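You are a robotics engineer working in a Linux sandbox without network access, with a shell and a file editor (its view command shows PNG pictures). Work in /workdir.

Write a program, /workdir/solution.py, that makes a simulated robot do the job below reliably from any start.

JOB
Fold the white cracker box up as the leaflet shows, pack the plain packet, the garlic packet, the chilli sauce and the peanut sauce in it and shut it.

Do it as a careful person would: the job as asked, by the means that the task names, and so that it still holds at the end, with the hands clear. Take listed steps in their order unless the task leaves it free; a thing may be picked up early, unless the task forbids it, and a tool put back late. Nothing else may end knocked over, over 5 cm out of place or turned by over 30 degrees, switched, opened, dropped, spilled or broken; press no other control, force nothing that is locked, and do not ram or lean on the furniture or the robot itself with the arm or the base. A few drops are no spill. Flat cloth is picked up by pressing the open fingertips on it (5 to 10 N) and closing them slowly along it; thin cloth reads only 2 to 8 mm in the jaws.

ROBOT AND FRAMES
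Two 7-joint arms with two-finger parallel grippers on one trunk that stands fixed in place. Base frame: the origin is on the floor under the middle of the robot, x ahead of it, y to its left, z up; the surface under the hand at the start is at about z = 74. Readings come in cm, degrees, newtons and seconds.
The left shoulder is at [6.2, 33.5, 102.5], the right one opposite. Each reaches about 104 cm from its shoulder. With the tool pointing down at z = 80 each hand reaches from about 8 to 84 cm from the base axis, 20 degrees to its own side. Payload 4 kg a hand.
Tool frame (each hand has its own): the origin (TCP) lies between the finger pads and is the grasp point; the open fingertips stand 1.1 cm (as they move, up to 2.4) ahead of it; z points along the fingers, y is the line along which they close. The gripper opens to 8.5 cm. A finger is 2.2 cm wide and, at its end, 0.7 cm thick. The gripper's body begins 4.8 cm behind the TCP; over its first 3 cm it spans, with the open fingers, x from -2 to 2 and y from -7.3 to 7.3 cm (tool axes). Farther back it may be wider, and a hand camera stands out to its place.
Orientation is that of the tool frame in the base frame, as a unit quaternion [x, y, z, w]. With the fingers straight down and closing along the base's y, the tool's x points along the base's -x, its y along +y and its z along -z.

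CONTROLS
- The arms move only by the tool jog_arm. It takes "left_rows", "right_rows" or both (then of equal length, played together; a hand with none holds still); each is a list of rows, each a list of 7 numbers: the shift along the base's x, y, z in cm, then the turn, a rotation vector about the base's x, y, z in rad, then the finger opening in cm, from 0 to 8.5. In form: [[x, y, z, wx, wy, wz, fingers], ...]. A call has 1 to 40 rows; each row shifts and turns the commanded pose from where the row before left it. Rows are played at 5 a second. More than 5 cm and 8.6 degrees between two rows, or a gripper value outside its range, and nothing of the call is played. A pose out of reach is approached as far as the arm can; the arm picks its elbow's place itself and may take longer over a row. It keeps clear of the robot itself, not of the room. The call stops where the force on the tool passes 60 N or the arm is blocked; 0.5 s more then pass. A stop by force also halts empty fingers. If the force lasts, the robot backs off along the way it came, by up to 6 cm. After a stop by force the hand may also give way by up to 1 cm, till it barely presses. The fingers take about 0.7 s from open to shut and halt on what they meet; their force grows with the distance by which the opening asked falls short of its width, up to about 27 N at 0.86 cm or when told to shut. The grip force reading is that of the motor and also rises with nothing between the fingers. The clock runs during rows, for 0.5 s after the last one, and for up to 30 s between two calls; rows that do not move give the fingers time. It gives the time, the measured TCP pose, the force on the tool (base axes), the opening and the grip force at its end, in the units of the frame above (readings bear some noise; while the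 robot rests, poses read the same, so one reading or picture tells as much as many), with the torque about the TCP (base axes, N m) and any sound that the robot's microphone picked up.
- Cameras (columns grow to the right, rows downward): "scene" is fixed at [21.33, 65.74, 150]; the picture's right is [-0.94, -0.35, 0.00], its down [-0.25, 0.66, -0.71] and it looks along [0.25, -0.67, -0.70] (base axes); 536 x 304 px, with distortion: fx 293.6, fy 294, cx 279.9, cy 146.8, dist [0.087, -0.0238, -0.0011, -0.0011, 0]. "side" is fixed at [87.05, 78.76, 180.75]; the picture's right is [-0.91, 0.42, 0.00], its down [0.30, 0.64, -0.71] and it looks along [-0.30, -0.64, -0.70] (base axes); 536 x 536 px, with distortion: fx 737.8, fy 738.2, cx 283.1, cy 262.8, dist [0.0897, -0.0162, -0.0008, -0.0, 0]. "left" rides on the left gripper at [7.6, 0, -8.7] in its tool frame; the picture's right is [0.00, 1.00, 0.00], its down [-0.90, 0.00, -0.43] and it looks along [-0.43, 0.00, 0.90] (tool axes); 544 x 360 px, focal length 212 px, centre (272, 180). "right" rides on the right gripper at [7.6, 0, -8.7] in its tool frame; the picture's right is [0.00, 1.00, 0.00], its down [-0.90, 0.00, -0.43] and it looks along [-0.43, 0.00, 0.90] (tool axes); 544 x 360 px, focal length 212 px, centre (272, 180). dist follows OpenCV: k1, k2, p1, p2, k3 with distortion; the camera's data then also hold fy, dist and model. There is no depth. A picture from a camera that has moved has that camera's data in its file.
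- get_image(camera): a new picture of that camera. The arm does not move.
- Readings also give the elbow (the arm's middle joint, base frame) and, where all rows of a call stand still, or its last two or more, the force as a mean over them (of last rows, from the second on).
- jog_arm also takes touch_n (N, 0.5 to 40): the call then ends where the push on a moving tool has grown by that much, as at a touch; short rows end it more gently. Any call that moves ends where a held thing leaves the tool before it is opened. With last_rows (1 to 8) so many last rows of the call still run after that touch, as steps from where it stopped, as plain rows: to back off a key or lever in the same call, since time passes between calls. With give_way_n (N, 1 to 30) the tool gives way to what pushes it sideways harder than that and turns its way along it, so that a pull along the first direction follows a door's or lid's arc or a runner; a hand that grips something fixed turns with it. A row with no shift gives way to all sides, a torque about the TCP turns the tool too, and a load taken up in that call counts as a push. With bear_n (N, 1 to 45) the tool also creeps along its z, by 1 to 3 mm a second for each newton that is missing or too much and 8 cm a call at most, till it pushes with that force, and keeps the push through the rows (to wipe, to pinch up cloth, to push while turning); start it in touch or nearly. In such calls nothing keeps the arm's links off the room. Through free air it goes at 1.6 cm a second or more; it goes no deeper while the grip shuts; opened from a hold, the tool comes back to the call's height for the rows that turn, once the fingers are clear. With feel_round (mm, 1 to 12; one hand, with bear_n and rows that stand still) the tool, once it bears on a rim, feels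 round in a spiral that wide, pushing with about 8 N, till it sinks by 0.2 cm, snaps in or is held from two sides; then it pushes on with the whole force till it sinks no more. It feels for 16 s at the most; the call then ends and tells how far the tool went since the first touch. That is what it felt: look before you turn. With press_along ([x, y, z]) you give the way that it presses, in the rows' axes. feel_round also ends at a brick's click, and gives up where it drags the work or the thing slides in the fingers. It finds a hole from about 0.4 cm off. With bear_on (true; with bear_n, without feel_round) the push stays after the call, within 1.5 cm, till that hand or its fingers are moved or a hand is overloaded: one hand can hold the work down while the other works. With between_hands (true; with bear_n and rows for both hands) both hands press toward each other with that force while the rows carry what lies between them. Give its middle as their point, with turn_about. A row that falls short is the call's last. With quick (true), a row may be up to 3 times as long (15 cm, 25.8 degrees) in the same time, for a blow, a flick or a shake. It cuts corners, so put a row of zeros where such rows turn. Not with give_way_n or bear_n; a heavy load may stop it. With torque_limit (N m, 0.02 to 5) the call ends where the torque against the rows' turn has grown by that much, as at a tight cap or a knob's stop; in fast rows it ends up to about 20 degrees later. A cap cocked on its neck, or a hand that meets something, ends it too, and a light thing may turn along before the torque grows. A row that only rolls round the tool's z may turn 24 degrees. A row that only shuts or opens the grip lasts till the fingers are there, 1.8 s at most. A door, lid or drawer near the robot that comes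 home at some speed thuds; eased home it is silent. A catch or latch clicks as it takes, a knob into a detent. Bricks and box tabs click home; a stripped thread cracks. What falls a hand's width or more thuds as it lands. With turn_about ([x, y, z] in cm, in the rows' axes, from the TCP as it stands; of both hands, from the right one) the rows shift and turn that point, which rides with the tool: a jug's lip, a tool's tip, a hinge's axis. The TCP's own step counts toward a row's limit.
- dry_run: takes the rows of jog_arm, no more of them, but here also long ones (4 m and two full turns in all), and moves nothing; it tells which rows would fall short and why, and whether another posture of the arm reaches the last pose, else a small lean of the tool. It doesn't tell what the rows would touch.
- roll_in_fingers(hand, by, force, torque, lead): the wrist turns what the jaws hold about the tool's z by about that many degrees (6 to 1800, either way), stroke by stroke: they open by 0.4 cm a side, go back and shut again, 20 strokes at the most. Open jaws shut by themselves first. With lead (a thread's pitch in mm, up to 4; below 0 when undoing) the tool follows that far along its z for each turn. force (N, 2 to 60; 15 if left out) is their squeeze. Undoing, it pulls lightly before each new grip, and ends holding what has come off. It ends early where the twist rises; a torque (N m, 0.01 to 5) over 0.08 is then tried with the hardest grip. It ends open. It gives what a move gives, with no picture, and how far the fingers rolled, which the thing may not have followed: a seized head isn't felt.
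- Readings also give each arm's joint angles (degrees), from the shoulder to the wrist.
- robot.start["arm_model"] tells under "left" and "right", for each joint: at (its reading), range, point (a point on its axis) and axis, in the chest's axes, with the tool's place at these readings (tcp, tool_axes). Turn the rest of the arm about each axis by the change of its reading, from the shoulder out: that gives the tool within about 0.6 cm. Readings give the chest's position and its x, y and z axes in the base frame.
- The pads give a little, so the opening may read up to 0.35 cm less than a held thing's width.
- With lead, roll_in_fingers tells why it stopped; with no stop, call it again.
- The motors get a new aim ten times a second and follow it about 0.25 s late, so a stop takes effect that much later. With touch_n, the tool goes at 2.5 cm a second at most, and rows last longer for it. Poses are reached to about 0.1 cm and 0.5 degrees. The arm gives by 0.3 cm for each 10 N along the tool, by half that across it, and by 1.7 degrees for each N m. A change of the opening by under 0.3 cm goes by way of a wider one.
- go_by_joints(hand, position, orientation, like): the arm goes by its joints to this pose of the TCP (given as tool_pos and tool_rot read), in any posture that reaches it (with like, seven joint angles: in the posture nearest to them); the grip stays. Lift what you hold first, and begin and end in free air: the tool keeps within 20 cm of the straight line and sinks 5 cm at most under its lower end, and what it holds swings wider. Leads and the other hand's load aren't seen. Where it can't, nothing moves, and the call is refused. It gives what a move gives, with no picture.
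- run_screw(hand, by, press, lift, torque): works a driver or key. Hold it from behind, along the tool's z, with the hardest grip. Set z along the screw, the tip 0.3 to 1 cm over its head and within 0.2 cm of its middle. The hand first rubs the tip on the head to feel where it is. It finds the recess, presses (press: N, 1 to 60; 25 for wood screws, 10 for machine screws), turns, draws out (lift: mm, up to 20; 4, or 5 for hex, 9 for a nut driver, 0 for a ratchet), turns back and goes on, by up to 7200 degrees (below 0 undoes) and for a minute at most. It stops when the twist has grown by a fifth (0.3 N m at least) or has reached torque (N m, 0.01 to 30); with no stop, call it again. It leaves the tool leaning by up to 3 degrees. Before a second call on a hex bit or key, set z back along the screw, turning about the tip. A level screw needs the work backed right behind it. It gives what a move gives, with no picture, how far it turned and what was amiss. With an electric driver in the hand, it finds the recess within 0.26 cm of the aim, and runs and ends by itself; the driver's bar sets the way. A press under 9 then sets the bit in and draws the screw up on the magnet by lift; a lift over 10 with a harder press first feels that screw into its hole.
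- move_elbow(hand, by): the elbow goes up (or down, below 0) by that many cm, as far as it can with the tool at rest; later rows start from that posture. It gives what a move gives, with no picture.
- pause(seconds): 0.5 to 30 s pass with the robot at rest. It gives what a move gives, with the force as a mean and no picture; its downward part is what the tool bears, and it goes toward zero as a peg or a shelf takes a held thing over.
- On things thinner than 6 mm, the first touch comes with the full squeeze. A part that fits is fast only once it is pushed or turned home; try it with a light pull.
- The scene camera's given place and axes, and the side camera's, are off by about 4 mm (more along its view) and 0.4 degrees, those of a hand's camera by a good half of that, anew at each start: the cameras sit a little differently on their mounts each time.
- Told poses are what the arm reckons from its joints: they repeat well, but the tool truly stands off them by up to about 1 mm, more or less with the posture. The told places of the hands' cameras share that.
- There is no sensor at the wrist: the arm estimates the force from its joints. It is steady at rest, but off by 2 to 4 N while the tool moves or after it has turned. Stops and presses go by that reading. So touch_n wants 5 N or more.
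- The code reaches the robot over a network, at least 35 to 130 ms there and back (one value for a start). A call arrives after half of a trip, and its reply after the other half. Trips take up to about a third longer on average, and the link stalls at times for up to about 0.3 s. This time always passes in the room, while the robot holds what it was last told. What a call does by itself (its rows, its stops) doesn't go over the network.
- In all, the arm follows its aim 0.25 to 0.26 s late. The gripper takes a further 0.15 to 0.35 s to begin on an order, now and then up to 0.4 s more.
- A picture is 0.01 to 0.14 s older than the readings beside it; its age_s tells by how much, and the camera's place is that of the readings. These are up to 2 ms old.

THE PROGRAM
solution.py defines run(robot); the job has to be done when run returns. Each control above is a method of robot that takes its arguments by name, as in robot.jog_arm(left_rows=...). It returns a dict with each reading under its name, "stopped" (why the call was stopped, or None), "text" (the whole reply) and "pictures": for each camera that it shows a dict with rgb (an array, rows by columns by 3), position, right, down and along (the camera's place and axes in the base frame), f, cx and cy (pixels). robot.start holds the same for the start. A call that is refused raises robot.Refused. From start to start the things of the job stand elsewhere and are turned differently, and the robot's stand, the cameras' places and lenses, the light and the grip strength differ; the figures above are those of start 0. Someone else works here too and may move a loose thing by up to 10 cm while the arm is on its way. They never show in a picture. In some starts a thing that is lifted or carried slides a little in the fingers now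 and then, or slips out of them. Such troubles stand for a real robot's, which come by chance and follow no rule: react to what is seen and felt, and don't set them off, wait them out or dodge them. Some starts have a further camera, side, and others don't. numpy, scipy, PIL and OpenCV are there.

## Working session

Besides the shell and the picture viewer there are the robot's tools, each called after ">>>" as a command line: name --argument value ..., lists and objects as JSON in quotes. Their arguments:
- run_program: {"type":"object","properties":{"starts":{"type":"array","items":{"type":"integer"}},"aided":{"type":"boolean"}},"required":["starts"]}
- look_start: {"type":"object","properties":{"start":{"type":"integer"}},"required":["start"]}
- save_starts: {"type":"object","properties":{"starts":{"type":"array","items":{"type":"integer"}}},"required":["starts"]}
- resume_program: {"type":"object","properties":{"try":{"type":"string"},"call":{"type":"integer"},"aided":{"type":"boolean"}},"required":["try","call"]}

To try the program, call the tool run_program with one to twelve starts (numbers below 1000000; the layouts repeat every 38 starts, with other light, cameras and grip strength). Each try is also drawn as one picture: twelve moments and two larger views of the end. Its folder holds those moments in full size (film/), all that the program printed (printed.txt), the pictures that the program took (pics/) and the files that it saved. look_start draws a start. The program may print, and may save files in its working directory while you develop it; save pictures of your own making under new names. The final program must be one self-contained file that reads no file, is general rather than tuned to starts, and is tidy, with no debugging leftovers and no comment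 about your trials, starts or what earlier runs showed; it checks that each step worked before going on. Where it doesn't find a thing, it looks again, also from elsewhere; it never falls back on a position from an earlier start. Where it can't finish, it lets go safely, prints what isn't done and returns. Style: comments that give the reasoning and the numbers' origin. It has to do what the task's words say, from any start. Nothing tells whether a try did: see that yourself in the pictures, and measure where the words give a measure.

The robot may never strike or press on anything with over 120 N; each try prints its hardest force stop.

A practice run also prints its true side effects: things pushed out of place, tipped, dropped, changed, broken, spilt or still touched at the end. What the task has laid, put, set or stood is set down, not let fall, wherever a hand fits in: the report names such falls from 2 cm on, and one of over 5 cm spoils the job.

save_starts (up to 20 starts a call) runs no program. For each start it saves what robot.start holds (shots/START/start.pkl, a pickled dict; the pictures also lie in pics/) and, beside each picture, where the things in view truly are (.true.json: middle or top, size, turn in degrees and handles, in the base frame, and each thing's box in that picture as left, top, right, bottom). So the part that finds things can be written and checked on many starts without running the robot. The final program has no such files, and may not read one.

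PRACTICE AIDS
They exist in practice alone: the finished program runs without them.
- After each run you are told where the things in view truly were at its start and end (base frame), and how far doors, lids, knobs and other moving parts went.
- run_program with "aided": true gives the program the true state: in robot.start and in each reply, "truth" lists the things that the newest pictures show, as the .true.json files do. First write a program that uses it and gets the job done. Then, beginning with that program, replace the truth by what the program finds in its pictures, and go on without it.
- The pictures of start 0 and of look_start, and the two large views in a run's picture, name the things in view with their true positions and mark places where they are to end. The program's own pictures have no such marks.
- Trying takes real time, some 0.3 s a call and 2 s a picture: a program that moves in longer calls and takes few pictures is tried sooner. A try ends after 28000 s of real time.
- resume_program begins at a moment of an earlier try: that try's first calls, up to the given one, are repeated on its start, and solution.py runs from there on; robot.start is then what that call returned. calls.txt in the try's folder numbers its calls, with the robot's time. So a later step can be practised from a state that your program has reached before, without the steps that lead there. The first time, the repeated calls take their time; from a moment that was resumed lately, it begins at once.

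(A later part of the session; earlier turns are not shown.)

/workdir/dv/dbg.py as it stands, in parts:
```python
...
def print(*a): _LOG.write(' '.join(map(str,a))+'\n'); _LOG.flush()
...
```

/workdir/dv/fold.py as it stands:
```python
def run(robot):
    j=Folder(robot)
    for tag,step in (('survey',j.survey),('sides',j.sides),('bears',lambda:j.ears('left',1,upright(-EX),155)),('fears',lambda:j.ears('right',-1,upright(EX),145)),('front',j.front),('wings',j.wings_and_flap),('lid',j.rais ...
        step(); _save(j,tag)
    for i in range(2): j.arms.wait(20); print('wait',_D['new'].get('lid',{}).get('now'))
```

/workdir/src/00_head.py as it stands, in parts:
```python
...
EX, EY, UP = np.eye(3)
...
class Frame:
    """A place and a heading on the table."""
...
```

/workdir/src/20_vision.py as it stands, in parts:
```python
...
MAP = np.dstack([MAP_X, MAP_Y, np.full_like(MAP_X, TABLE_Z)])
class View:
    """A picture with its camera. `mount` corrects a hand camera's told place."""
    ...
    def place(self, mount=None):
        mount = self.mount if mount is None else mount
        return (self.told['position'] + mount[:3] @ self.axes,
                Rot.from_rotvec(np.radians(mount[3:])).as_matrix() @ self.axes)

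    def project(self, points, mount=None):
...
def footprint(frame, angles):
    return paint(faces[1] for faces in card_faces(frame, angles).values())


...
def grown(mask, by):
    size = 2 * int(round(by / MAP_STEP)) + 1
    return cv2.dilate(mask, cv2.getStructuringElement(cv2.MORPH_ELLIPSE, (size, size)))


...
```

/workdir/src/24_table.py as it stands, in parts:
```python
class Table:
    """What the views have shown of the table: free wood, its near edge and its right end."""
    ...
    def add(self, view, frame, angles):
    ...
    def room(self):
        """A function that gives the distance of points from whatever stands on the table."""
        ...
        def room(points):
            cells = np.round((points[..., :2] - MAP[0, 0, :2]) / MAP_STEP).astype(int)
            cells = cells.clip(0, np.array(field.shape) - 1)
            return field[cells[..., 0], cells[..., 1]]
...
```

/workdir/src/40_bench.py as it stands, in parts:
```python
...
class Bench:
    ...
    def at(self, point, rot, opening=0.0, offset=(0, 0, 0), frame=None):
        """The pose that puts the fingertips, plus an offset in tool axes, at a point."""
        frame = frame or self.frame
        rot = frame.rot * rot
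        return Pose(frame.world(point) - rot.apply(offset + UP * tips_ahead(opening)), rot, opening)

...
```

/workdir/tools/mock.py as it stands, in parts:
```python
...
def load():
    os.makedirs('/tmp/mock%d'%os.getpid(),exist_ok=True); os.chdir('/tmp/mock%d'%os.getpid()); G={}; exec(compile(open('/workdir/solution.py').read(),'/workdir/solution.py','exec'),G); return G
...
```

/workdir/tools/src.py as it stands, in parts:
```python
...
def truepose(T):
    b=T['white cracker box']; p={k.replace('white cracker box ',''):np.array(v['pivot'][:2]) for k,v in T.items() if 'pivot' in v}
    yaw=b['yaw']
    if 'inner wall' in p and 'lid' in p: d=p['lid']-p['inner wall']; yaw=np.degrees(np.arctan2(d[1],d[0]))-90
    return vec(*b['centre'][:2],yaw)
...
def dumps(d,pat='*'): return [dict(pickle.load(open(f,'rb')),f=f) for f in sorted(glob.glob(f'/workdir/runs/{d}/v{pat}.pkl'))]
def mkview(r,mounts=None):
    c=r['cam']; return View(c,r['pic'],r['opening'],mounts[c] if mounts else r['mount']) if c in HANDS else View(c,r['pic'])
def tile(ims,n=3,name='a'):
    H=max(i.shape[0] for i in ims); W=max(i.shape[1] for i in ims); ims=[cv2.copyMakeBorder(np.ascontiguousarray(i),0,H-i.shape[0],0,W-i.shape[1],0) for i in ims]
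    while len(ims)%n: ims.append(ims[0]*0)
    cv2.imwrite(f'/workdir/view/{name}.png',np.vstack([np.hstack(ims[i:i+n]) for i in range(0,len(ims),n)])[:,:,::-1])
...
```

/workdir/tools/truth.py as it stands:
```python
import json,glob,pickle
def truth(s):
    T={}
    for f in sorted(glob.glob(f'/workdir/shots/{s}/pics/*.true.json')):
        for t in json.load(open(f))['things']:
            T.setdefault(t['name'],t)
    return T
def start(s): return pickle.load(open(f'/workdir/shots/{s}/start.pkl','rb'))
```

>>> run_program --starts '[0,12,21,33]' --aided true

```text
start 0: the program ran to its end; ended at 254 s after 118 calls; force stops 0; side effects: order box is still touched; picture: runs/042_start0/film.png
truly, at the start (base frame, cm): white cracker box middle [42.6, 1.0, 74.1], turned 7.0 degrees; plain packet middle [37.1, -39.3, 75.7], turned -35.0 degrees; white cracker box inside top [42.6, 1.2, 74.3], turned 7.0 degrees; garlic packet middle [51.4, -29.9, 75.7], turned 180.0 degrees; chilli sauce middle [38.8, -28.4, 75.7], turned 44.0 degrees; peanut sauce middle [59.7, -17.4, 75.7], turned 169.0 degrees; white cracker box left side middle [30.6, -0.6, 74.1], turned to -0.0 degrees (shut 90.0, open 0.0); white cracker box back wall middle [41.2, 11.5, 74.1], turned to -0.0 degrees (shut 90.0, open 0.0); white cracker box left back ear middle [29.3, 9.9, 74.1], turned to 0.0 degrees (shut 90.0, open 0.0); white cracker box front wall middle [44.0, -9.5, 74.1], turned to -0.0 degrees (shut 90.0, open 0.0); white cracker box left front ear middle [32.0, -11.2, 74.1], turned to -0.0 degrees (shut 90.0, open 0.0); white cracker box wall top middle [44.3, -12.2, 74.1], turned to -0.0 degrees (shut 90.0, open 0.0); white cracker box right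 side middle [54.6, 2.5, 74.1], turned to 0.0 degrees (shut 90.0, open 0.0); white cracker box lid middle [39.9, 21.4, 74.1], turned to -0.0 degrees (shut 90.0, open 0.0); white cracker box right back ear middle [53.2, 13.0, 74.1], turned to 0.0 degrees (shut 90.0, open 0.0); white cracker box left lid wing middle [28.9, 20.3, 74.1], turned to 0.0 degrees (shut 90.0, open 0.0)
truly, at the end (base frame, cm): white cracker box middle [40.2, -1.3, 74.1], turned 0.0 degrees; plain packet middle [37.1, -39.3, 75.7], turned -35.0 degrees; white cracker box inside top [40.2, -1.1, 74.3], turned 0.0 degrees; garlic packet middle [51.4, -29.9, 75.7], turned 180.0 degrees; chilli sauce middle [38.8, -28.4, 75.7], turned 44.0 degrees; peanut sauce middle [59.7, -17.4, 75.7], turned 169.0 degrees; white cracker box back wall middle [40.1, 9.3, 74.1], turned to 0.3 degrees (shut 90.0, open 0.0); white cracker box right back ear middle [47.3, 6.7, 76.7], turned to 87.9 degrees (shut 90.0, open 0.0); white cracker box left back ear middle [32.9, 6.4, 76.8], turned to 91.3 degrees (shut 90.0, open 0.0); white cracker box right side middle [50.0, -1.2, 76.6], turned to 85.6 degrees (shut 90.0, open 0.0); white cracker box left side middle [30.2, -1.3, 76.5], turned to 83.7 degrees (shut 90.0, open 0.0); white cracker box right front ear middle [47.1, -9.4, 76.8], turned to 83.3 degrees (shut 90.0, open 0.0); white cracker box left front ear middle [33.2, -9.5, 76.9], turned to 82.7 degrees (shut 90.0, open 0.0); white cracker box front wall middle [40.2, -11.9, 74.1], turned to -0.0 degrees (shut 90.0, open 0.0); white cracker box lid middle [40.0, 19.4, 74.2], turned to -0.3 degrees (shut 90.0, open 0.0); white cracker box wall top middle [40.2, -14.6, 74.2], turned to 0.1 degrees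 (shut 90.0, open 0.0)
truly, parts that move: white cracker box left side turns from 90 (shut) to 0 (open) degrees: -0 at the start, -0 to 161.1 on the way, 83.7 at the end; white cracker box back wall turns from 90 (shut) to 0 (open) degrees: -0 at the start, -0.1 to 0.3 on the way, 0.3 at the end; white cracker box left back ear turns from 90 (shut) to 0 (open) degrees: 0 at the start, -78.9 to 156.4 on the way, 91.3 at the end; white cracker box front wall turns from 90 (shut) to 0 (open) degrees: -0 at the start, -0 to 0.2 on the way, -0 at the end; white cracker box left front ear turns from 90 (shut) to 0 (open) degrees: -0 at the start, -78.9 to 141.9 on the way, 82.7 at the end; white cracker box wall top turns from 90 (shut) to 0 (open) degrees: -0 at the start, -0 to 0.1 on the way, 0.1 at the end; white cracker box right side turns from 90 (shut) to 0 (open) degrees: 0 at the start, 0 to 161.3 on the way, 85.6 at the end; white cracker box lid turns from 90 (shut) to 0 (open) degrees: -0 at the start, -0.3 to 0.1 on the way, -0.3 at the end

start 12: the program ran to its end; ended at 292 s after 121 calls; force stops 0; side effects: order box is still touched; picture: runs/042_start12/film.png
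truly, at the start (base frame, cm): white cracker box middle [58.5, -13.2, 74.1], turned -28.0 degrees; plain packet middle [74.4, -34.4, 75.7], turned 90.0 degrees; white cracker box inside top [58.6, -13.1, 74.3], turned -28.0 degrees; garlic packet middle [68.0, -46.0, 75.7], turned 140.0 degrees; chilli sauce middle [56.4, -43.5, 75.7], turned -22.0 degrees; peanut sauce middle [45.2, -39.9, 75.7], turned -159.0 degrees; white cracker box left side middle [47.9, -7.6, 74.1], turned to 0.0 degrees (shut 90.0, open 0.0); white cracker box left front ear middle [42.9, -17.1, 74.1], turned to -0.0 degrees (shut 90.0, open 0.0); white cracker box left back ear middle [52.8, 1.7, 74.1], turned to 0.0 degrees (shut 90.0, open 0.0); white cracker box front wall middle [53.6, -22.6, 74.1], turned to -0.0 degrees (shut 90.0, open 0.0); white cracker box inner wall middle [51.0, -27.4, 74.1], turned to 0.0 degrees (shut 90.0, open 0.0); white cracker box wall top middle [52.3, -25.0, 74.1], turned to -0.0 degrees (shut 90.0, open 0.0); white cracker box left lid wing middle [58.5, 10.4, 74.1], turned to 0.0 degrees (shut 90.0, open 0.0); white cracker box back wall middle [63.5, -3.9, 74.1], turned to -0.0 degrees (shut 90.0, open 0.0); slotted post middle [48.5, 29.2, 82.0], turned -90.0 degrees; white cracker box lid middle [68.2, 5.0, 74.1], turned to 0.0 degrees (shut 90.0, open 0.0)
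truly, at the end (base frame, cm): white cracker box middle [47.9, -2.9, 74.1], turned -25.0 degrees; plain packet middle [74.4, -34.4, 75.7], turned 90.0 degrees; white cracker box inside top [47.9, -2.7, 74.3], turned -25.0 degrees; garlic packet middle [68.0, -46.0, 75.7], turned 140.0 degrees; chilli sauce middle [56.4, -43.5, 75.7], turned -22.0 degrees; peanut sauce middle [45.2, -39.9, 75.7], turned -159.0 degrees; white cracker box front wall middle [43.4, -12.5, 74.2], turned to 0.1 degrees (shut 90.0, open 0.0); white cracker box wall top middle [42.3, -15.0, 74.2], turned to 0.0 degrees (shut 90.0, open 0.0); white cracker box left side middle [38.9, 1.3, 76.6], turned to 85.0 degrees (shut 90.0, open 0.0); white cracker box right side middle [56.9, -7.0, 76.6], turned to 84.3 degrees (shut 90.0, open 0.0); white cracker box inner wall middle [41.2, -17.4, 74.2], turned to -0.0 degrees (shut 90.0, open 0.0); white cracker box left front ear middle [33.0, -7.0, 76.4], turned to -41.6 degrees (shut 90.0, open 0.0); white cracker box right front ear middle [54.5, -16.9, 76.3], turned to -42.5 degrees (shut 90.0, open 0.0); white cracker box left back ear middle [44.6, 7.2, 76.8], turned to 91.7 degrees (shut 90.0, open 0.0); white cracker box right back ear middle [57.7, 1.4, 76.8], turned to 86.7 degrees (shut 90.0, open 0.0); white cracker box back wall middle [52.3, 6.8, 74.1], turned to 0.1 degrees (shut 90.0, open 0.0)
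truly, parts that move: white cracker box left side turns from 90 (shut) to 0 (open) degrees: 0 at the start, 0 to 161.1 on the way, 85 at the end; white cracker box left front ear turns from 90 (shut) to 0 (open) degrees: -0 at the start, -78.9 to 0.1 on the way, -41.6 at the end; white cracker box left back ear turns from 90 (shut) to 0 (open) degrees: 0 at the start, -78.8 to 157.1 on the way, 91.7 at the end; white cracker box front wall turns from 90 (shut) to 0 (open) degrees: -0 at the start, -0.2 to 0.2 on the way, 0.1 at the end; white cracker box inner wall turns from 90 (shut) to 0 (open) degrees: 0 at the start, 0 to 0 on the way, -0 at the end; white cracker box wall top turns from 90 (shut) to 0 (open) degrees: -0 at the start, -0 to -0 on the way, 0 at the end; white cracker box left lid wing turns from 90 (shut) to 0 (open) degrees: 0 at the start, 0 to 0 on the way, 0 at the end; white cracker box back wall turns from 90 (shut) to 0 (open) degrees: -0 at the start, -0 to 2.1 on the way, 0.1 at the end

start 21: the program ran to its end; ended at 176 s after 102 calls; force stops 3, the hardest at 60 N; side effects: order box is still touched; order box left back ear is still touched; picture: runs/042_start21/film.png
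truly, at the start (base frame, cm): white cracker box middle [45.3, 3.3, 74.1], turned 27.0 degrees; plain packet middle [39.3, -21.4, 75.7], turned 100.0 degrees; white cracker box inside top [45.2, 3.5, 74.3], turned 27.0 degrees; garlic packet middle [53.8, -23.9, 75.7], turned -128.0 degrees; chilli sauce middle [55.1, -36.2, 75.7], turned -131.0 degrees; peanut sauce middle [37.9, -40.2, 75.7], turned 64.0 degrees; white cracker box left side middle [34.5, -2.2, 74.1], turned to 0.0 degrees (shut 90.0, open 0.0); white cracker box left back ear middle [29.7, 7.2, 74.1], turned to 0.0 degrees (shut 90.0, open 0.0); white cracker box back wall middle [40.4, 12.8, 74.1], turned to -0.0 degrees (shut 90.0, open 0.0); white cracker box left front ear middle [39.4, -11.7, 74.1], turned to -0.0 degrees (shut 90.0, open 0.0); white cracker box front wall middle [50.1, -6.1, 74.1], turned to -0.0 degrees (shut 90.0, open 0.0); white cracker box wall top middle [51.3, -8.5, 74.1], turned to -0.0 degrees (shut 90.0, open 0.0); white cracker box inner wall middle [52.5, -10.9, 74.1], turned to -0.0 degrees (shut 90.0, open 0.0); white cracker box left lid wing middle [25.9, 16.9, 74.1], turned to 0.0 degrees (shut 90.0, open 0.0); white cracker box right side middle [56.0, 8.8, 74.1], turned to 0.0 degrees (shut 90.0, open 0.0); white cracker box lid middle [35.8, 21.7, 74.1], turned to -0.0 degrees (shut 90.0, open 0.0)
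truly, at the end (base frame, cm): white cracker box middle [42.2, 1.2, 74.1], turned 8.0 degrees; plain packet middle [36.3, -22.9, 75.7], turned 131.0 degrees; white cracker box inside top [42.1, 1.3, 74.3], turned 8.0 degrees; garlic packet middle [53.8, -23.9, 75.7], turned -128.0 degrees; chilli sauce middle [55.1, -36.2, 75.7], turned -131.0 degrees; peanut sauce middle [37.9, -40.2, 75.7], turned 64.0 degrees; white cracker box left back ear middle [33.6, 9.2, 76.5], turned to 60.1 degrees (shut 90.0, open 0.0); white cracker box front wall middle [43.7, -9.3, 74.2], turned to 0.3 degrees (shut 90.0, open 0.0); white cracker box back wall middle [40.6, 11.6, 74.1], turned to 0.0 degrees (shut 90.0, open 0.0); white cracker box wall top middle [44.1, -12.0, 74.2], turned to -0.0 degrees (shut 90.0, open 0.0); white cracker box left side middle [32.7, -0.2, 76.6], turned to 90.8 degrees (shut 90.0, open 0.0); white cracker box right side middle [51.6, 2.5, 76.6], turned to 93.0 degrees (shut 90.0, open 0.0); white cracker box left lid wing middle [28.2, 20.3, 74.2], turned to 0.1 degrees (shut 90.0, open 0.0); white cracker box inner wall middle [44.5, -14.7, 74.2], turned to -0.0 degrees (shut 90.0, open 0.0); white cracker box left front ear middle [32.2, -10.4, 76.6], turned to -42.0 degrees (shut 90.0, open 0.0); white cracker box lid middle [39.2, 21.6, 74.1], turned to -0.0 degrees (shut 90.0, open 0.0)
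truly, parts that move: white cracker box left side turns from 90 (shut) to 0 (open) degrees: 0 at the start, 0 to 161.1 on the way, 90.8 at the end; white cracker box left back ear turns from 90 (shut) to 0 (open) degrees: 0 at the start, -78.9 to 62.4 on the way, 60.1 at the end; white cracker box back wall turns from 90 (shut) to 0 (open) degrees: -0 at the start, -0.1 to 0.3 on the way, 0 at the end; white cracker box left front ear turns from 90 (shut) to 0 (open) degrees: -0 at the start, -78.8 to 0.2 on the way, -42 at the end; white cracker box front wall turns from 90 (shut) to 0 (open) degrees: -0 at the start, -0 to 0.3 on the way, 0.3 at the end; white cracker box wall top turns from 90 (shut) to 0 (open) degrees: -0 at the start, -0 to -0 on the way, -0 at the end; white cracker box inner wall turns from 90 (shut) to 0 (open) degrees: -0 at the start, -0 to -0 on the way, -0 at the end; white cracker box left lid wing turns from 90 (shut) to 0 (open) degrees: 0 at the start, 0 to 0.1 on the way, 0.1 at the end

start 33: the program ran to its end; ended at 233 s after 115 calls; force stops 1, the hardest at 60 N; side effects: order box is still touched; picture: runs/042_start33/film.png
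truly, at the start (base frame, cm): white cracker box middle [63.6, -1.2, 74.1], turned -4.0 degrees; plain packet middle [58.3, -31.1, 75.7], turned 25.0 degrees; white cracker box inside top [63.6, -1.0, 74.3], turned -4.0 degrees; garlic packet middle [70.8, -42.7, 75.7], turned 38.0 degrees; chilli sauce middle [73.8, -32.2, 75.7], turned -125.0 degrees; peanut sauce middle [76.2, -22.9, 75.7], turned 109.0 degrees; white cracker box left back ear middle [52.3, 10.1, 74.1], turned to 0.0 degrees (shut 90.0, open 0.0); white cracker box left side middle [51.6, -0.4, 74.1], turned to 0.0 degrees (shut 90.0, open 0.0); white cracker box left lid wing middle [54.0, 20.5, 74.1], turned to 0.0 degrees (shut 90.0, open 0.0); white cracker box back wall middle [64.3, 9.4, 74.1], turned to -0.0 degrees (shut 90.0, open 0.0); white cracker box left front ear middle [50.9, -11.1, 74.1], turned to -0.0 degrees (shut 90.0, open 0.0); white cracker box inner wall middle [62.5, -17.2, 74.1], turned to 0.0 degrees (shut 90.0, open 0.0); white cracker box lid middle [65.0, 19.4, 74.1], turned to 0.0 degrees (shut 90.0, open 0.0); slotted post middle [48.5, 39.2, 82.0], turned -90.0 degrees; white cracker box wall top middle [62.7, -14.5, 74.1], turned to -0.0 degrees (shut 90.0, open 0.0); white cracker box front wall middle [62.9, -11.7, 74.1], turned to -0.0 degrees (shut 90.0, open 0.0)
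truly, at the end (base frame, cm): white cracker box middle [51.6, 1.5, 74.1], turned 0.0 degrees; plain packet middle [58.3, -31.1, 75.7], turned 25.0 degrees; white cracker box inside top [51.6, 1.6, 74.3], turned 0.0 degrees; garlic packet middle [70.8, -42.7, 75.7], turned 38.0 degrees; chilli sauce middle [73.8, -32.2, 75.7], turned -125.0 degrees; peanut sauce middle [76.2, -22.9, 75.7], turned 109.0 degrees; white cracker box front wall middle [51.6, -9.1, 74.2], turned to 0.2 degrees (shut 90.0, open 0.0); white cracker box wall top middle [51.6, -11.9, 74.2], turned to 0.0 degrees (shut 90.0, open 0.0); white cracker box left side middle [41.7, 1.5, 76.6], turned to 84.7 degrees (shut 90.0, open 0.0); white cracker box right side middle [61.4, 1.5, 76.6], turned to 84.8 degrees (shut 90.0, open 0.0); white cracker box inner wall middle [51.6, -14.5, 74.2], turned to 0.0 degrees (shut 90.0, open 0.0); white cracker box left front ear middle [39.8, -8.5, 76.4], turned to -41.6 degrees (shut 90.0, open 0.0); white cracker box right front ear middle [63.4, -8.5, 76.4], turned to -42.6 degrees (shut 90.0, open 0.0); white cracker box left back ear middle [44.4, 9.0, 76.8], turned to 95.8 degrees (shut 90.0, open 0.0); white cracker box right back ear middle [58.8, 9.4, 76.8], turned to 87.8 degrees (shut 90.0, open 0.0); white cracker box back wall middle [51.6, 12.0, 74.1], turned to 0.1 degrees (shut 90.0, open 0.0)
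truly, parts that move: white cracker box left back ear turns from 90 (shut) to 0 (open) degrees: 0 at the start, -78.6 to 164.5 on the way, 95.8 at the end; white cracker box left side turns from 90 (shut) to 0 (open) degrees: 0 at the start, 0 to 160.9 on the way, 84.7 at the end; white cracker box left lid wing turns from 90 (shut) to 0 (open) degrees: 0 at the start, 0 to 0.1 on the way, 0.1 at the end; white cracker box back wall turns from 90 (shut) to 0 (open) degrees: -0 at the start, -0 to 0.3 on the way, 0.1 at the end; white cracker box left front ear turns from 90 (shut) to 0 (open) degrees: -0 at the start, -78.7 to 0.1 on the way, -41.6 at the end; white cracker box inner wall turns from 90 (shut) to 0 (open) degrees: 0 at the start, 0 to 0 on the way, 0 at the end; white cracker box lid turns from 90 (shut) to 0 (open) degrees: 0 at the start, -0.2 to 0 on the way, -0.2 at the end; white cracker box wall top turns from 90 (shut) to 0 (open) degrees: -0 at the start, -0 to -0 on the way, 0 at the end
```

```bash
cd /workdir; cat runs/042_start0/log.txt | cut -c1-220; for n in 12 21 33; do echo; echo "#$n"; grep -v "^  File\|^    " runs/042_start$n/log.txt | cut -c1-200 | grep -v "^[0-9]* pin\|==" ; done
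```

```text
19 survey t=38 42.6,0.9,7.2 e(0.0,-0.1,-0.2) edge 28.9 end -49.0 
== survey call 19
22 look r e(0.0,-0.0,-0.2) 126/142  
24 pin r(0.1,-2.0,0.8) F(0,-4,40) 
25 look l e(0.0,-0.2,-0.2) 139/186  
30 lift_edge e(-0.4,-0.3,0.7) LS=18
34 fold_over e(-0.4,-0.3,0.7) LS=93 LFE=-43 LBE=-43
37 look l e(0.1,-0.1,0.0) 143/179 LS~105 
37 best_place 43,1,7 -> 40,-1,0 
43 look l e(-0.0,-0.0,-0.3) 105/117  
49 look l e(-0.0,-0.0,-0.4) 80/117  LS=90
53 look r e(-0.0,-0.0,-0.2) 101/130  
55 pin r(-0.1,-1.9,0.8) F(-5,-5,43) 
56 look l e(0.0,-0.1,-0.4) 137/175  
61 lift_edge e(0.1,-0.2,-0.7) RS=28
65 fold_over e(0.1,-0.3,-1.0) RS=93 RFE=-43 RBE=-43
68 look l e(-0.5,-0.2,-1.1) 145/276 RS~92 
68 sides DONE t=132 
== sides call 68
74 look r e(0.1,-0.1,-0.2) 73/118  
76 pin r(-0.1,-3.1,0.8) F(-0,-6,41) 
77 look l e(0.1,-0.1,-0.3) 164/255  
80 fold_ear e(-0.1,-0.1,0.0) LS=86 LBE=92
83 fold_ear e(-0.1,-0.1,0.0) RS=85 RBE=88
86 look l e(0.0,-0.2,-0.2) 139/211 LBE~88 RBE~84 
86 ears DONE t=172 
== bears call 86
93 look l e(0.0,-0.0,-0.3) 60/142  
95 pin l(0.1,3.1,0.8) F(-6,15,41) 
96 look r e(0.1,-0.1,-0.3) 97/150  
99 fold_ear e(0.1,0.0,-0.3) LFE=82
102 fold_ear e(0.1,0.1,-0.1) RFE=84
106 look r e(0.1,-0.0,-0.1) 102/157 LFE~25 RFE~84 
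109 fold_ear e(0.1,-0.0,-0.1) 
112 look r e(0.1,-0.1,-0.1) 112/159 LFE~27 RFE~84 
115 fold_ear e(0.0,0.0,-0.1) 
118 look r e(0.1,-0.0,-0.2) 107/159 LFE~28 RFE~84 
118 ears TROUBLE the ears do not stay in
CRASH Traceback (most recent call last):
  File "solution.py", line 1237, in run
    try: _arms(robot); _run(robot)
                       ~~~~^^^^^^^
  File "solution.py", line 1232, in run
    step(); _save(j,tag)
    ~~~~^^
  File "solution.py", line 1231, in <lambda>
    for tag,step in (('survey',j.survey),('sides',j.sides),('bears',lambda:j.ears('left',1,upright(-EX),155)),('fears',lambda:j.ears('right',-1,upright(EX),145)),('front',j.front),('wings',j.wings_and_flap),('lid',j.rais
                                                                                                                              ~~~~~~^^^^^^^^^^^^^^^^^^^^^^^^^^^^
  File "solution.py", line 1207, in new
    try: r=old(self,*a,**k)
           ~~~^^^^^^^^^^^^^
  File "solution.py", line 1018, in ears
    raise Trouble('the ears do not stay in')
<run_path>.Trouble: the ears do not stay in


#12
20 survey t=72 58.3,-13.2,-27.8 e(-0.2,0.0,-0.1) edge 39.5 end -61.2 
24 look r e(-0.1,0.1,-0.1) 130/143  
27 look l e(-0.2,-0.1,-0.1) 129/178  
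32 lift_edge e(-0.9,0.2,0.3) LS=19
36 fold_over e(-0.9,0.2,0.3) LS=92 LFE=-42 LBE=-42
39 look l e(-0.2,-0.1,0.1) 108/170 LS~97 
39 best_place 59,-14,-28 -> 50,2,4 
45 look l e(-0.3,0.2,0.0) 73/109  
51 look l e(-0.3,0.0,-0.0) 88/117  LS=88
54 look l e(-0.3,0.1,-0.1) 86/112  
60 look l e(-0.2,-0.0,0.0) 84/118  
63 look l e(-0.2,0.2,-0.2) 87/111  
69 look l e(-0.2,0.1,0.2) 84/118  
74 look r e(-0.2,0.2,-0.1) 102/131  
77 look l e(-0.2,-0.1,-0.2) 117/175  
82 lift_edge e(-0.3,-0.1,0.0) RS=28
86 fold_over e(-0.4,-0.1,0.1) RS=93 RFE=-43 RBE=-43
89 look l e(-0.2,-0.1,-0.1) 97/193 RS~99 
89 sides DONE t=218 
97 look r e(-0.2,-0.1,0.1) 75/117  
100 look l e(-0.3,-0.0,-0.1) 156/280  
103 fold_ear e(-0.4,-0.0,-0.1) LS=85 LBE=92
106 fold_ear e(-0.4,-0.0,0.1) RS=86 RBE=86
109 look l e(-0.5,0.2,-0.9) 141/277 LBE~88 RBE~35 
112 fold_ear e(-0.6,0.2,-0.8) 
115 look l e(-0.6,0.2,-0.8) 127/270 LBE~88 RBE~44 
118 fold_ear e(-0.7,0.2,-0.7) 
121 look l e(-0.6,0.2,-0.6) 123/278 LBE~88 RBE~47 
121 ears TROUBLE the ears do not stay in
CRASH Traceback (most recent call last):
<run_path>.Trouble: the ears do not stay in


#21
18 survey t=36 45.0,3.4,27.1 e(-0.3,0.1,-0.3) edge 29.3 end -49.4 
21 look r e(-0.3,0.1,-0.2) 121/142  
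24 look l e(-0.3,0.2,-0.1) 139/186  
  TEXT 28 stopped in row 2 (right hand): the force on the tool passed its limit at 60 N (the readings are from after the stop); the commanded pose is now the measured one
28 lift_edge TROUBLE the left hand was stopped: stopped in row 2 (right hand): the force on the tool passed its limit at 60 N (the readings are from after the stop); the commanded pose is now the meas
32 look l e(-0.2,0.1,-0.2) 138/183 LS~6 
37 look l e(-0.2,0.1,-0.1) 143/185  
  TEXT 40 stopped in row 5 (right hand): the force on the tool passed its limit at 60 N (the readings are from after the stop); the commanded pose is now the measured one
40 lift_edge TROUBLE the left hand was stopped: stopped in row 5 (right hand): the force on the tool passed its limit at 60 N (the readings are from after the stop); the commanded pose is now the meas
44 look l e(-0.2,0.1,-0.0) 145/184 LS~3 
49 look l e(-0.2,0.1,-0.0) 140/185  
54 lift_edge e(-1.0,-0.3,1.1) LS=35
58 fold_over e(-1.0,-0.3,1.1) LS=92 LFE=-42 LBE=-42
61 look l e(-0.2,0.1,0.2) 131/178 LS~97 
61 best_place 47,4,25 -> 42,1,8 
67 look l e(-0.1,0.1,-0.0) 90/110  
73 look l e(-0.2,0.1,-0.2) 85/109  LS=89
77 look r e(-0.2,0.2,-0.1) 89/129  
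80 look l e(-0.2,0.1,-0.1) 124/174  
85 lift_edge e(-0.2,-0.0,-0.3) RS=28
89 fold_over e(-0.2,-0.0,-0.3) RS=93 RFE=-43 RBE=-43
92 look l e(-0.2,0.1,-0.0) 112/182 RS~96 
92 sides DONE t=160 
98 look r e(-0.1,-0.1,-0.0) 72/117  
101 look l e(-0.3,0.1,-0.0) 177/279  
  TEXT 102 stopped in row 18 (right hand): the force on the tool passed its limit at 60 N (the readings are from after the stop); the commanded pose is now the measured one
102 fold_ear TROUBLE the left hand was stopped: stopped in row 18 (right hand): the force on the tool passed its limit at 60 N (the readings are from after the stop); the commanded pose is now the mea
102 ears TROUBLE the left hand was stopped: stopped in row 18 (right hand): the force on the tool passed its limit at 60 N (the readings are from after the stop); the commanded pose is now the measure
CRASH                                                       ~~~~~~^^^^^^^^^^^^^^^^^^^^^^^^^^^
<run_path>.Trouble: the left hand was stopped: stopped in row 18 (right hand): the force on the tool passed its limit at 60 N (the readings are from after the stop); the commanded pose is now the meas


#33
19 survey t=37 63.5,-1.3,-4.1 e(-0.1,-0.1,-0.2) edge 39.8 end -49.4 
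23 look r e(-0.1,-0.0,0.0) 127/142  
26 look l e(-0.1,-0.1,0.1) 158/186  
  TEXT 30 stopped in row 2 (right hand): the force on the tool passed its limit at 60 N (the readings are from after the stop); the commanded pose is now the measured one
30 lift_edge TROUBLE the left hand was stopped: stopped in row 2 (right hand): the force on the tool passed its limit at 60 N (the readings are from after the stop); the commanded pose is now the meas
34 look l e(-0.0,-0.1,-0.3) 144/185 LS~3 
39 look l e(-0.1,-0.1,-0.3) 145/186  
44 lift_edge e(-0.9,-0.1,0.1) LS=19
48 fold_over e(-0.9,-0.1,0.0) LS=92 LFE=-42 LBE=-42
51 look l e(-0.1,-0.0,-0.2) 124/178 LS~100 
51 best_place 65,-1,-4 -> 51,1,-0 
57 look l e(-0.1,-0.2,-0.2) 106/148  
63 look l e(-0.1,-0.3,-0.2) 84/109  
67 look r e(-0.2,0.0,-0.3) 101/130  
70 look l e(-0.1,-0.1,0.1) 126/171  
75 lift_edge e(0.0,-0.2,-0.7) RS=37
79 fold_over e(-0.1,-0.2,-0.7) RS=93 RFE=-43 RBE=-43
82 look l e(-0.1,-0.1,-0.1) 111/179 RS~96 
82 sides DONE t=154 
88 look r e(-0.1,-0.2,-0.3) 67/116  
91 look l e(-0.1,-0.1,-0.3) 183/279  
94 fold_ear e(-0.5,-0.1,0.2) LS=85 LBE=97
97 fold_ear e(-0.6,-0.1,0.5) RS=86 RBE=83
100 look l e(-0.2,-0.1,0.0) 126/198 LBE~88 RBE~41 
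103 fold_ear e(-0.2,-0.1,-0.3) RBE=88
106 look l e(-0.1,-0.0,-0.2) 127/187 LBE~6 RBE~43 
109 fold_ear e(-0.1,-0.0,-0.2) 
112 fold_ear e(-0.2,-0.1,-0.2) 
115 look l e(-0.2,-0.1,-0.2) 137/197 LBE~88 RBE~43 
115 ears TROUBLE the ears do not stay in
CRASH Traceback (most recent call last):
<run_path>.Trouble: the ears do not stay in
```

```bash
cd /workdir && grep pin runs/042_start{12,21,33}/log.txt | cut -d_ -f2 | cut -c1-70; sed -n '26,30p;102,104p' runs/042_start21/calls.txt | cut -c1-200; python3 - <<'E'
import sys; sys.path.insert(0,'tools')
from src import *
for r in dumps('042_start12'):
    n=int(r['f'].split('/v')[-1][:3])
    if 39<=n<=69: print(n,r['cam'],r['joints']['left'],r['frame'],r['T']['white cracker box']['centre'],r['T']['white cracker box']['yaw'])
E
```

```text
start12/log.txt:26 pin r(0.1,-2.0,0.7) F(-2,-7,37) 
start12/log.txt:76 pin r(-0.0,-2.0,0.7) F(-11,-13,42) 
start12/log.txt:99 pin r(0.0,-2.9,0.7) F(-5,-10,41) 
start21/log.txt:23 pin r(0.1,-2.0,0.8) F(-3,-4,36) 
start21/log.txt:36 pin r(0.1,-2.0,0.8) F(-1,-3,34) 
start21/log.txt:48 pin r(0.2,-2.0,0.8) F(-2,-4,36) 
start21/log.txt:79 pin r(0.0,-1.9,0.8) F(-9,-6,39) 
start21/log.txt:100 pin r(-0.1,-2.9,0.8) F(-4,-5,41) 
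start33/log.txt:25 pin r(0.1,-2.0,0.8) F(-6,-5,27) 
start33/log.txt:38 pin r(0.1,-1.9,0.8) F(-6,-4,28) 
start33/log.txt:69 pin r(0.1,-1.8,0.8) F(-13,-4,37) 
start33/log.txt:90 pin r(0.0,-3.0,0.8) F(-12,-5,37) 
26 47.3 s jog_arm
27 49.2 s jog_arm
28 50.1 s jog_arm
29 51.1 s jog_arm
30 52.7 s jog_arm
102 175.5 s jog_arm
39 left [25.2, 54.2, -37.5, 43.2, 29.5, 89.5, 158.1] [ 58.33 -13.27 -27.84] [59.2, -13.4, 74.1] -28.0
45 left [39.9, 47.4, -2.4, 45.7, 1.7, 86.6, 76.4] [ 59.  -13.5 -28.1] [58.8, -13.4, 74.1] -28.0
51 left [42.6, 26.9, 8.8, 82.9, -4.0, 70.3, 52.4] [50.   2.5  4.2] [47.4, -3.0, 74.2] -24.0
54 left [42.0, 27.8, 1.1, 81.3, -0.3, 70.5, 73.1] [ 47.08  -2.98 -24.24] [47.4, -3.0, 74.2] -24.0
60 left [44.0, 27.0, 11.0, 83.1, -5.1, 70.2, 53.3] [50.   2.5  4.2] [47.2, -2.9, 74.2] -25.0
63 left [44.2, 27.7, 5.0, 81.5, -2.3, 70.6, 75.6] [ 47.    -2.9  -24.95] [47.2, -2.9, 74.2] -25.0
69 left [46.8, 27.1, 15.6, 83.1, -7.4, 70.4, 55.2] [50.   2.5  4.2] [47.4, -3.0, 74.1] -24.0
```

View /workdir/runs/042_start21/film.png

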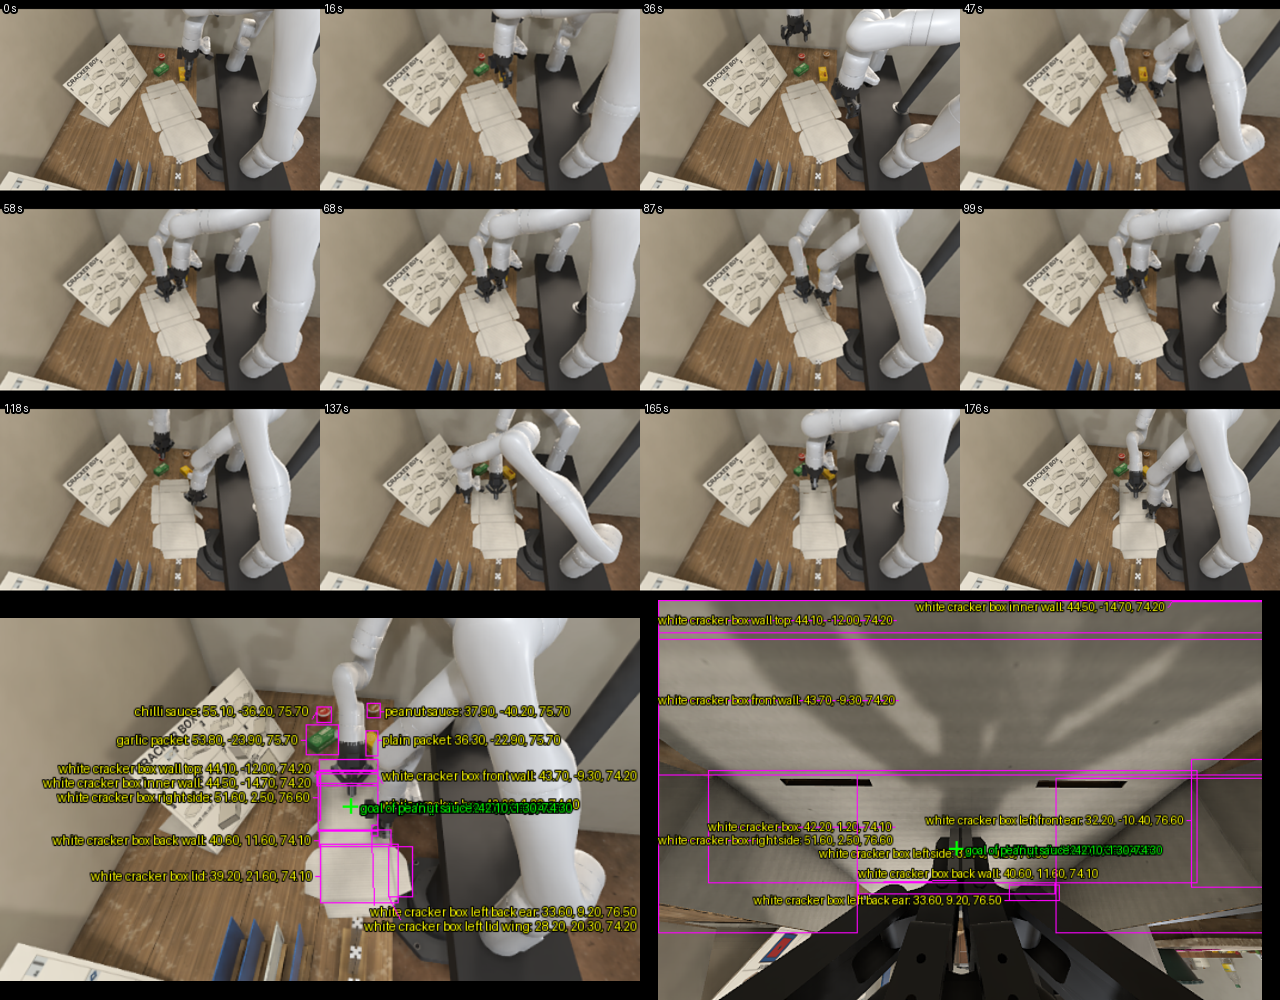

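```bash
cd /workdir && cat > tools/t7.py <<'E'
from src import *
import sys
ims=[]
for d in sys.argv[1:]:
    S=pickle.load(open(f'/workdir/runs/{d}/s_survey.pkl','rb')); t=Table(); vars(t).update(S['table'])
    r=t.room()(MAP); im=np.dstack([t.free*160+t.clutter*95,t.free*160,t.free*160+(r<0)*95]).astype(np.uint8)
    for tag,col in(('survey',(255,255,255)),('sides',(0,255,0)),('wings',(255,255,0))):
        try: S=pickle.load(open(f'/workdir/runs/{d}/s_{tag}.pkl','rb'))
        except: continue
        m=footprint(Frame(*S['frame']),S['angles']); im[grown(m,.5)>m]=col
    ims.append(cv2.resize(im[::-1,::-1][30:,80:],None,fx=1.7,fy=1.7,interpolation=0))
tile(ims,4)
E
python3 tools/t7.py 042_start{0,12,21,33}
```

```text
(no output)
```

View /workdir/view/a.png

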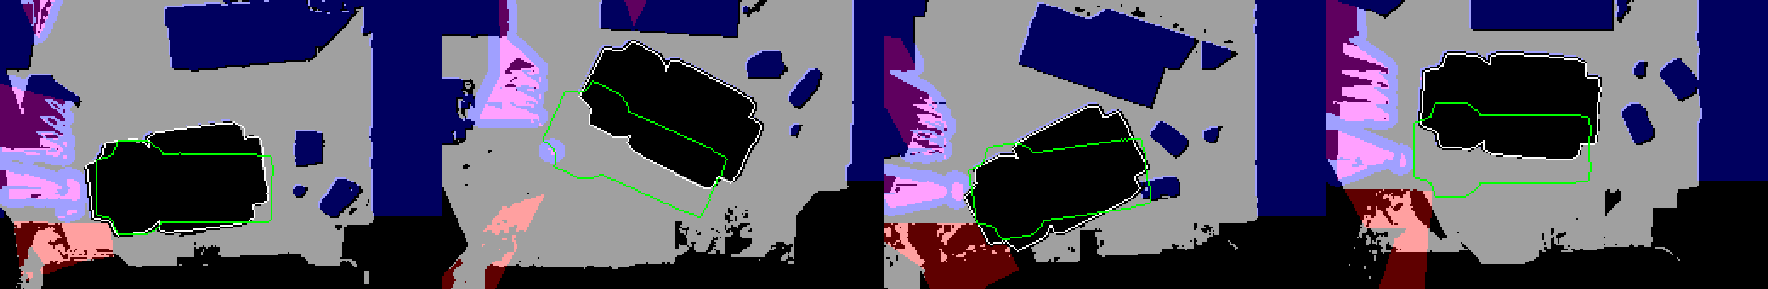

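```bash
cd /workdir && cat > tools/t8.py <<'E'
from src import *
N=('plain packet','garlic packet','chilli sauce','peanut sauce')
ims=[]
for d in ('041_start0','041_start12','041_start21','041_start33'):
    T=truth(int(d.split('start')[1])); R=dumps(d)
    for n in N:
        c=np.array(T[n]['centre']); best=None
        for r in R:
            v=mkview(r); p=v.project(c[None])[0]
            if np.isfinite(p).all() and 25<p[0]<519 and 25<p[1]<335 and np.isfinite(v.colour[int(p[1]),int(p[0]),0]):
                dist=np.linalg.norm(v.place()[0]-c)
                if best is None or dist<best[0]: best=dist,v,p
        if best is None: ims.append(np.zeros((200,200,3),np.uint8)); continue
        _,v,p=best; ims.append(cv2.resize(cv2.getRectSubPix(v.told['rgb'],(80,80),tuple(map(float,p))),(200,200),interpolation=cv2.INTER_CUBIC))
tile(ims,8)
S={n:[] for n in N}
for s in range(38):
    T=truth(s); P=start(s)['pictures']; f=Frame(*truepose(T))
    for cam in('scene','right'):
        v=View(cam,P[cam],8.5); t=Table(); t.add(v,f,{})
        if cam not in t.colour: continue
        for n in N:
            if n not in T: continue
            c=np.array(T[n]['centre'])+UP*1.7; g=np.stack(np.meshgrid(*[np.linspace(-1.3,1.3,5)]*2),-1); col=v.at(c+np.dstack([g,g[...,0]*0]))
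            if np.isfinite(col).all(): S[n].append(np.median(col.reshape(-1,3),0)-t.colour[cam])
for n in N: print(n,len(S[n])); print(np.percentile(S[n],(15,50,85),axis=0).T.round(2).tolist())
E
python3 tools/t8.py
```

```text
plain packet 73
[[0.61, 0.93, 1.1], [-0.51, -0.41, -0.29], [-0.21, -0.03, 0.14]]
garlic packet 69
[[-0.48, -0.44, -0.39], [-0.4, -0.35, -0.25], [-0.22, -0.03, 0.08]]
chilli sauce 69
[[0.11, 0.22, 0.34], [0.19, 0.24, 0.28], [-0.14, -0.02, 0.14]]
peanut sauce 65
[[-0.13, -0.03, 0.05], [-0.0, 0.01, 0.02], [-0.12, 0.1, 0.22]]
```

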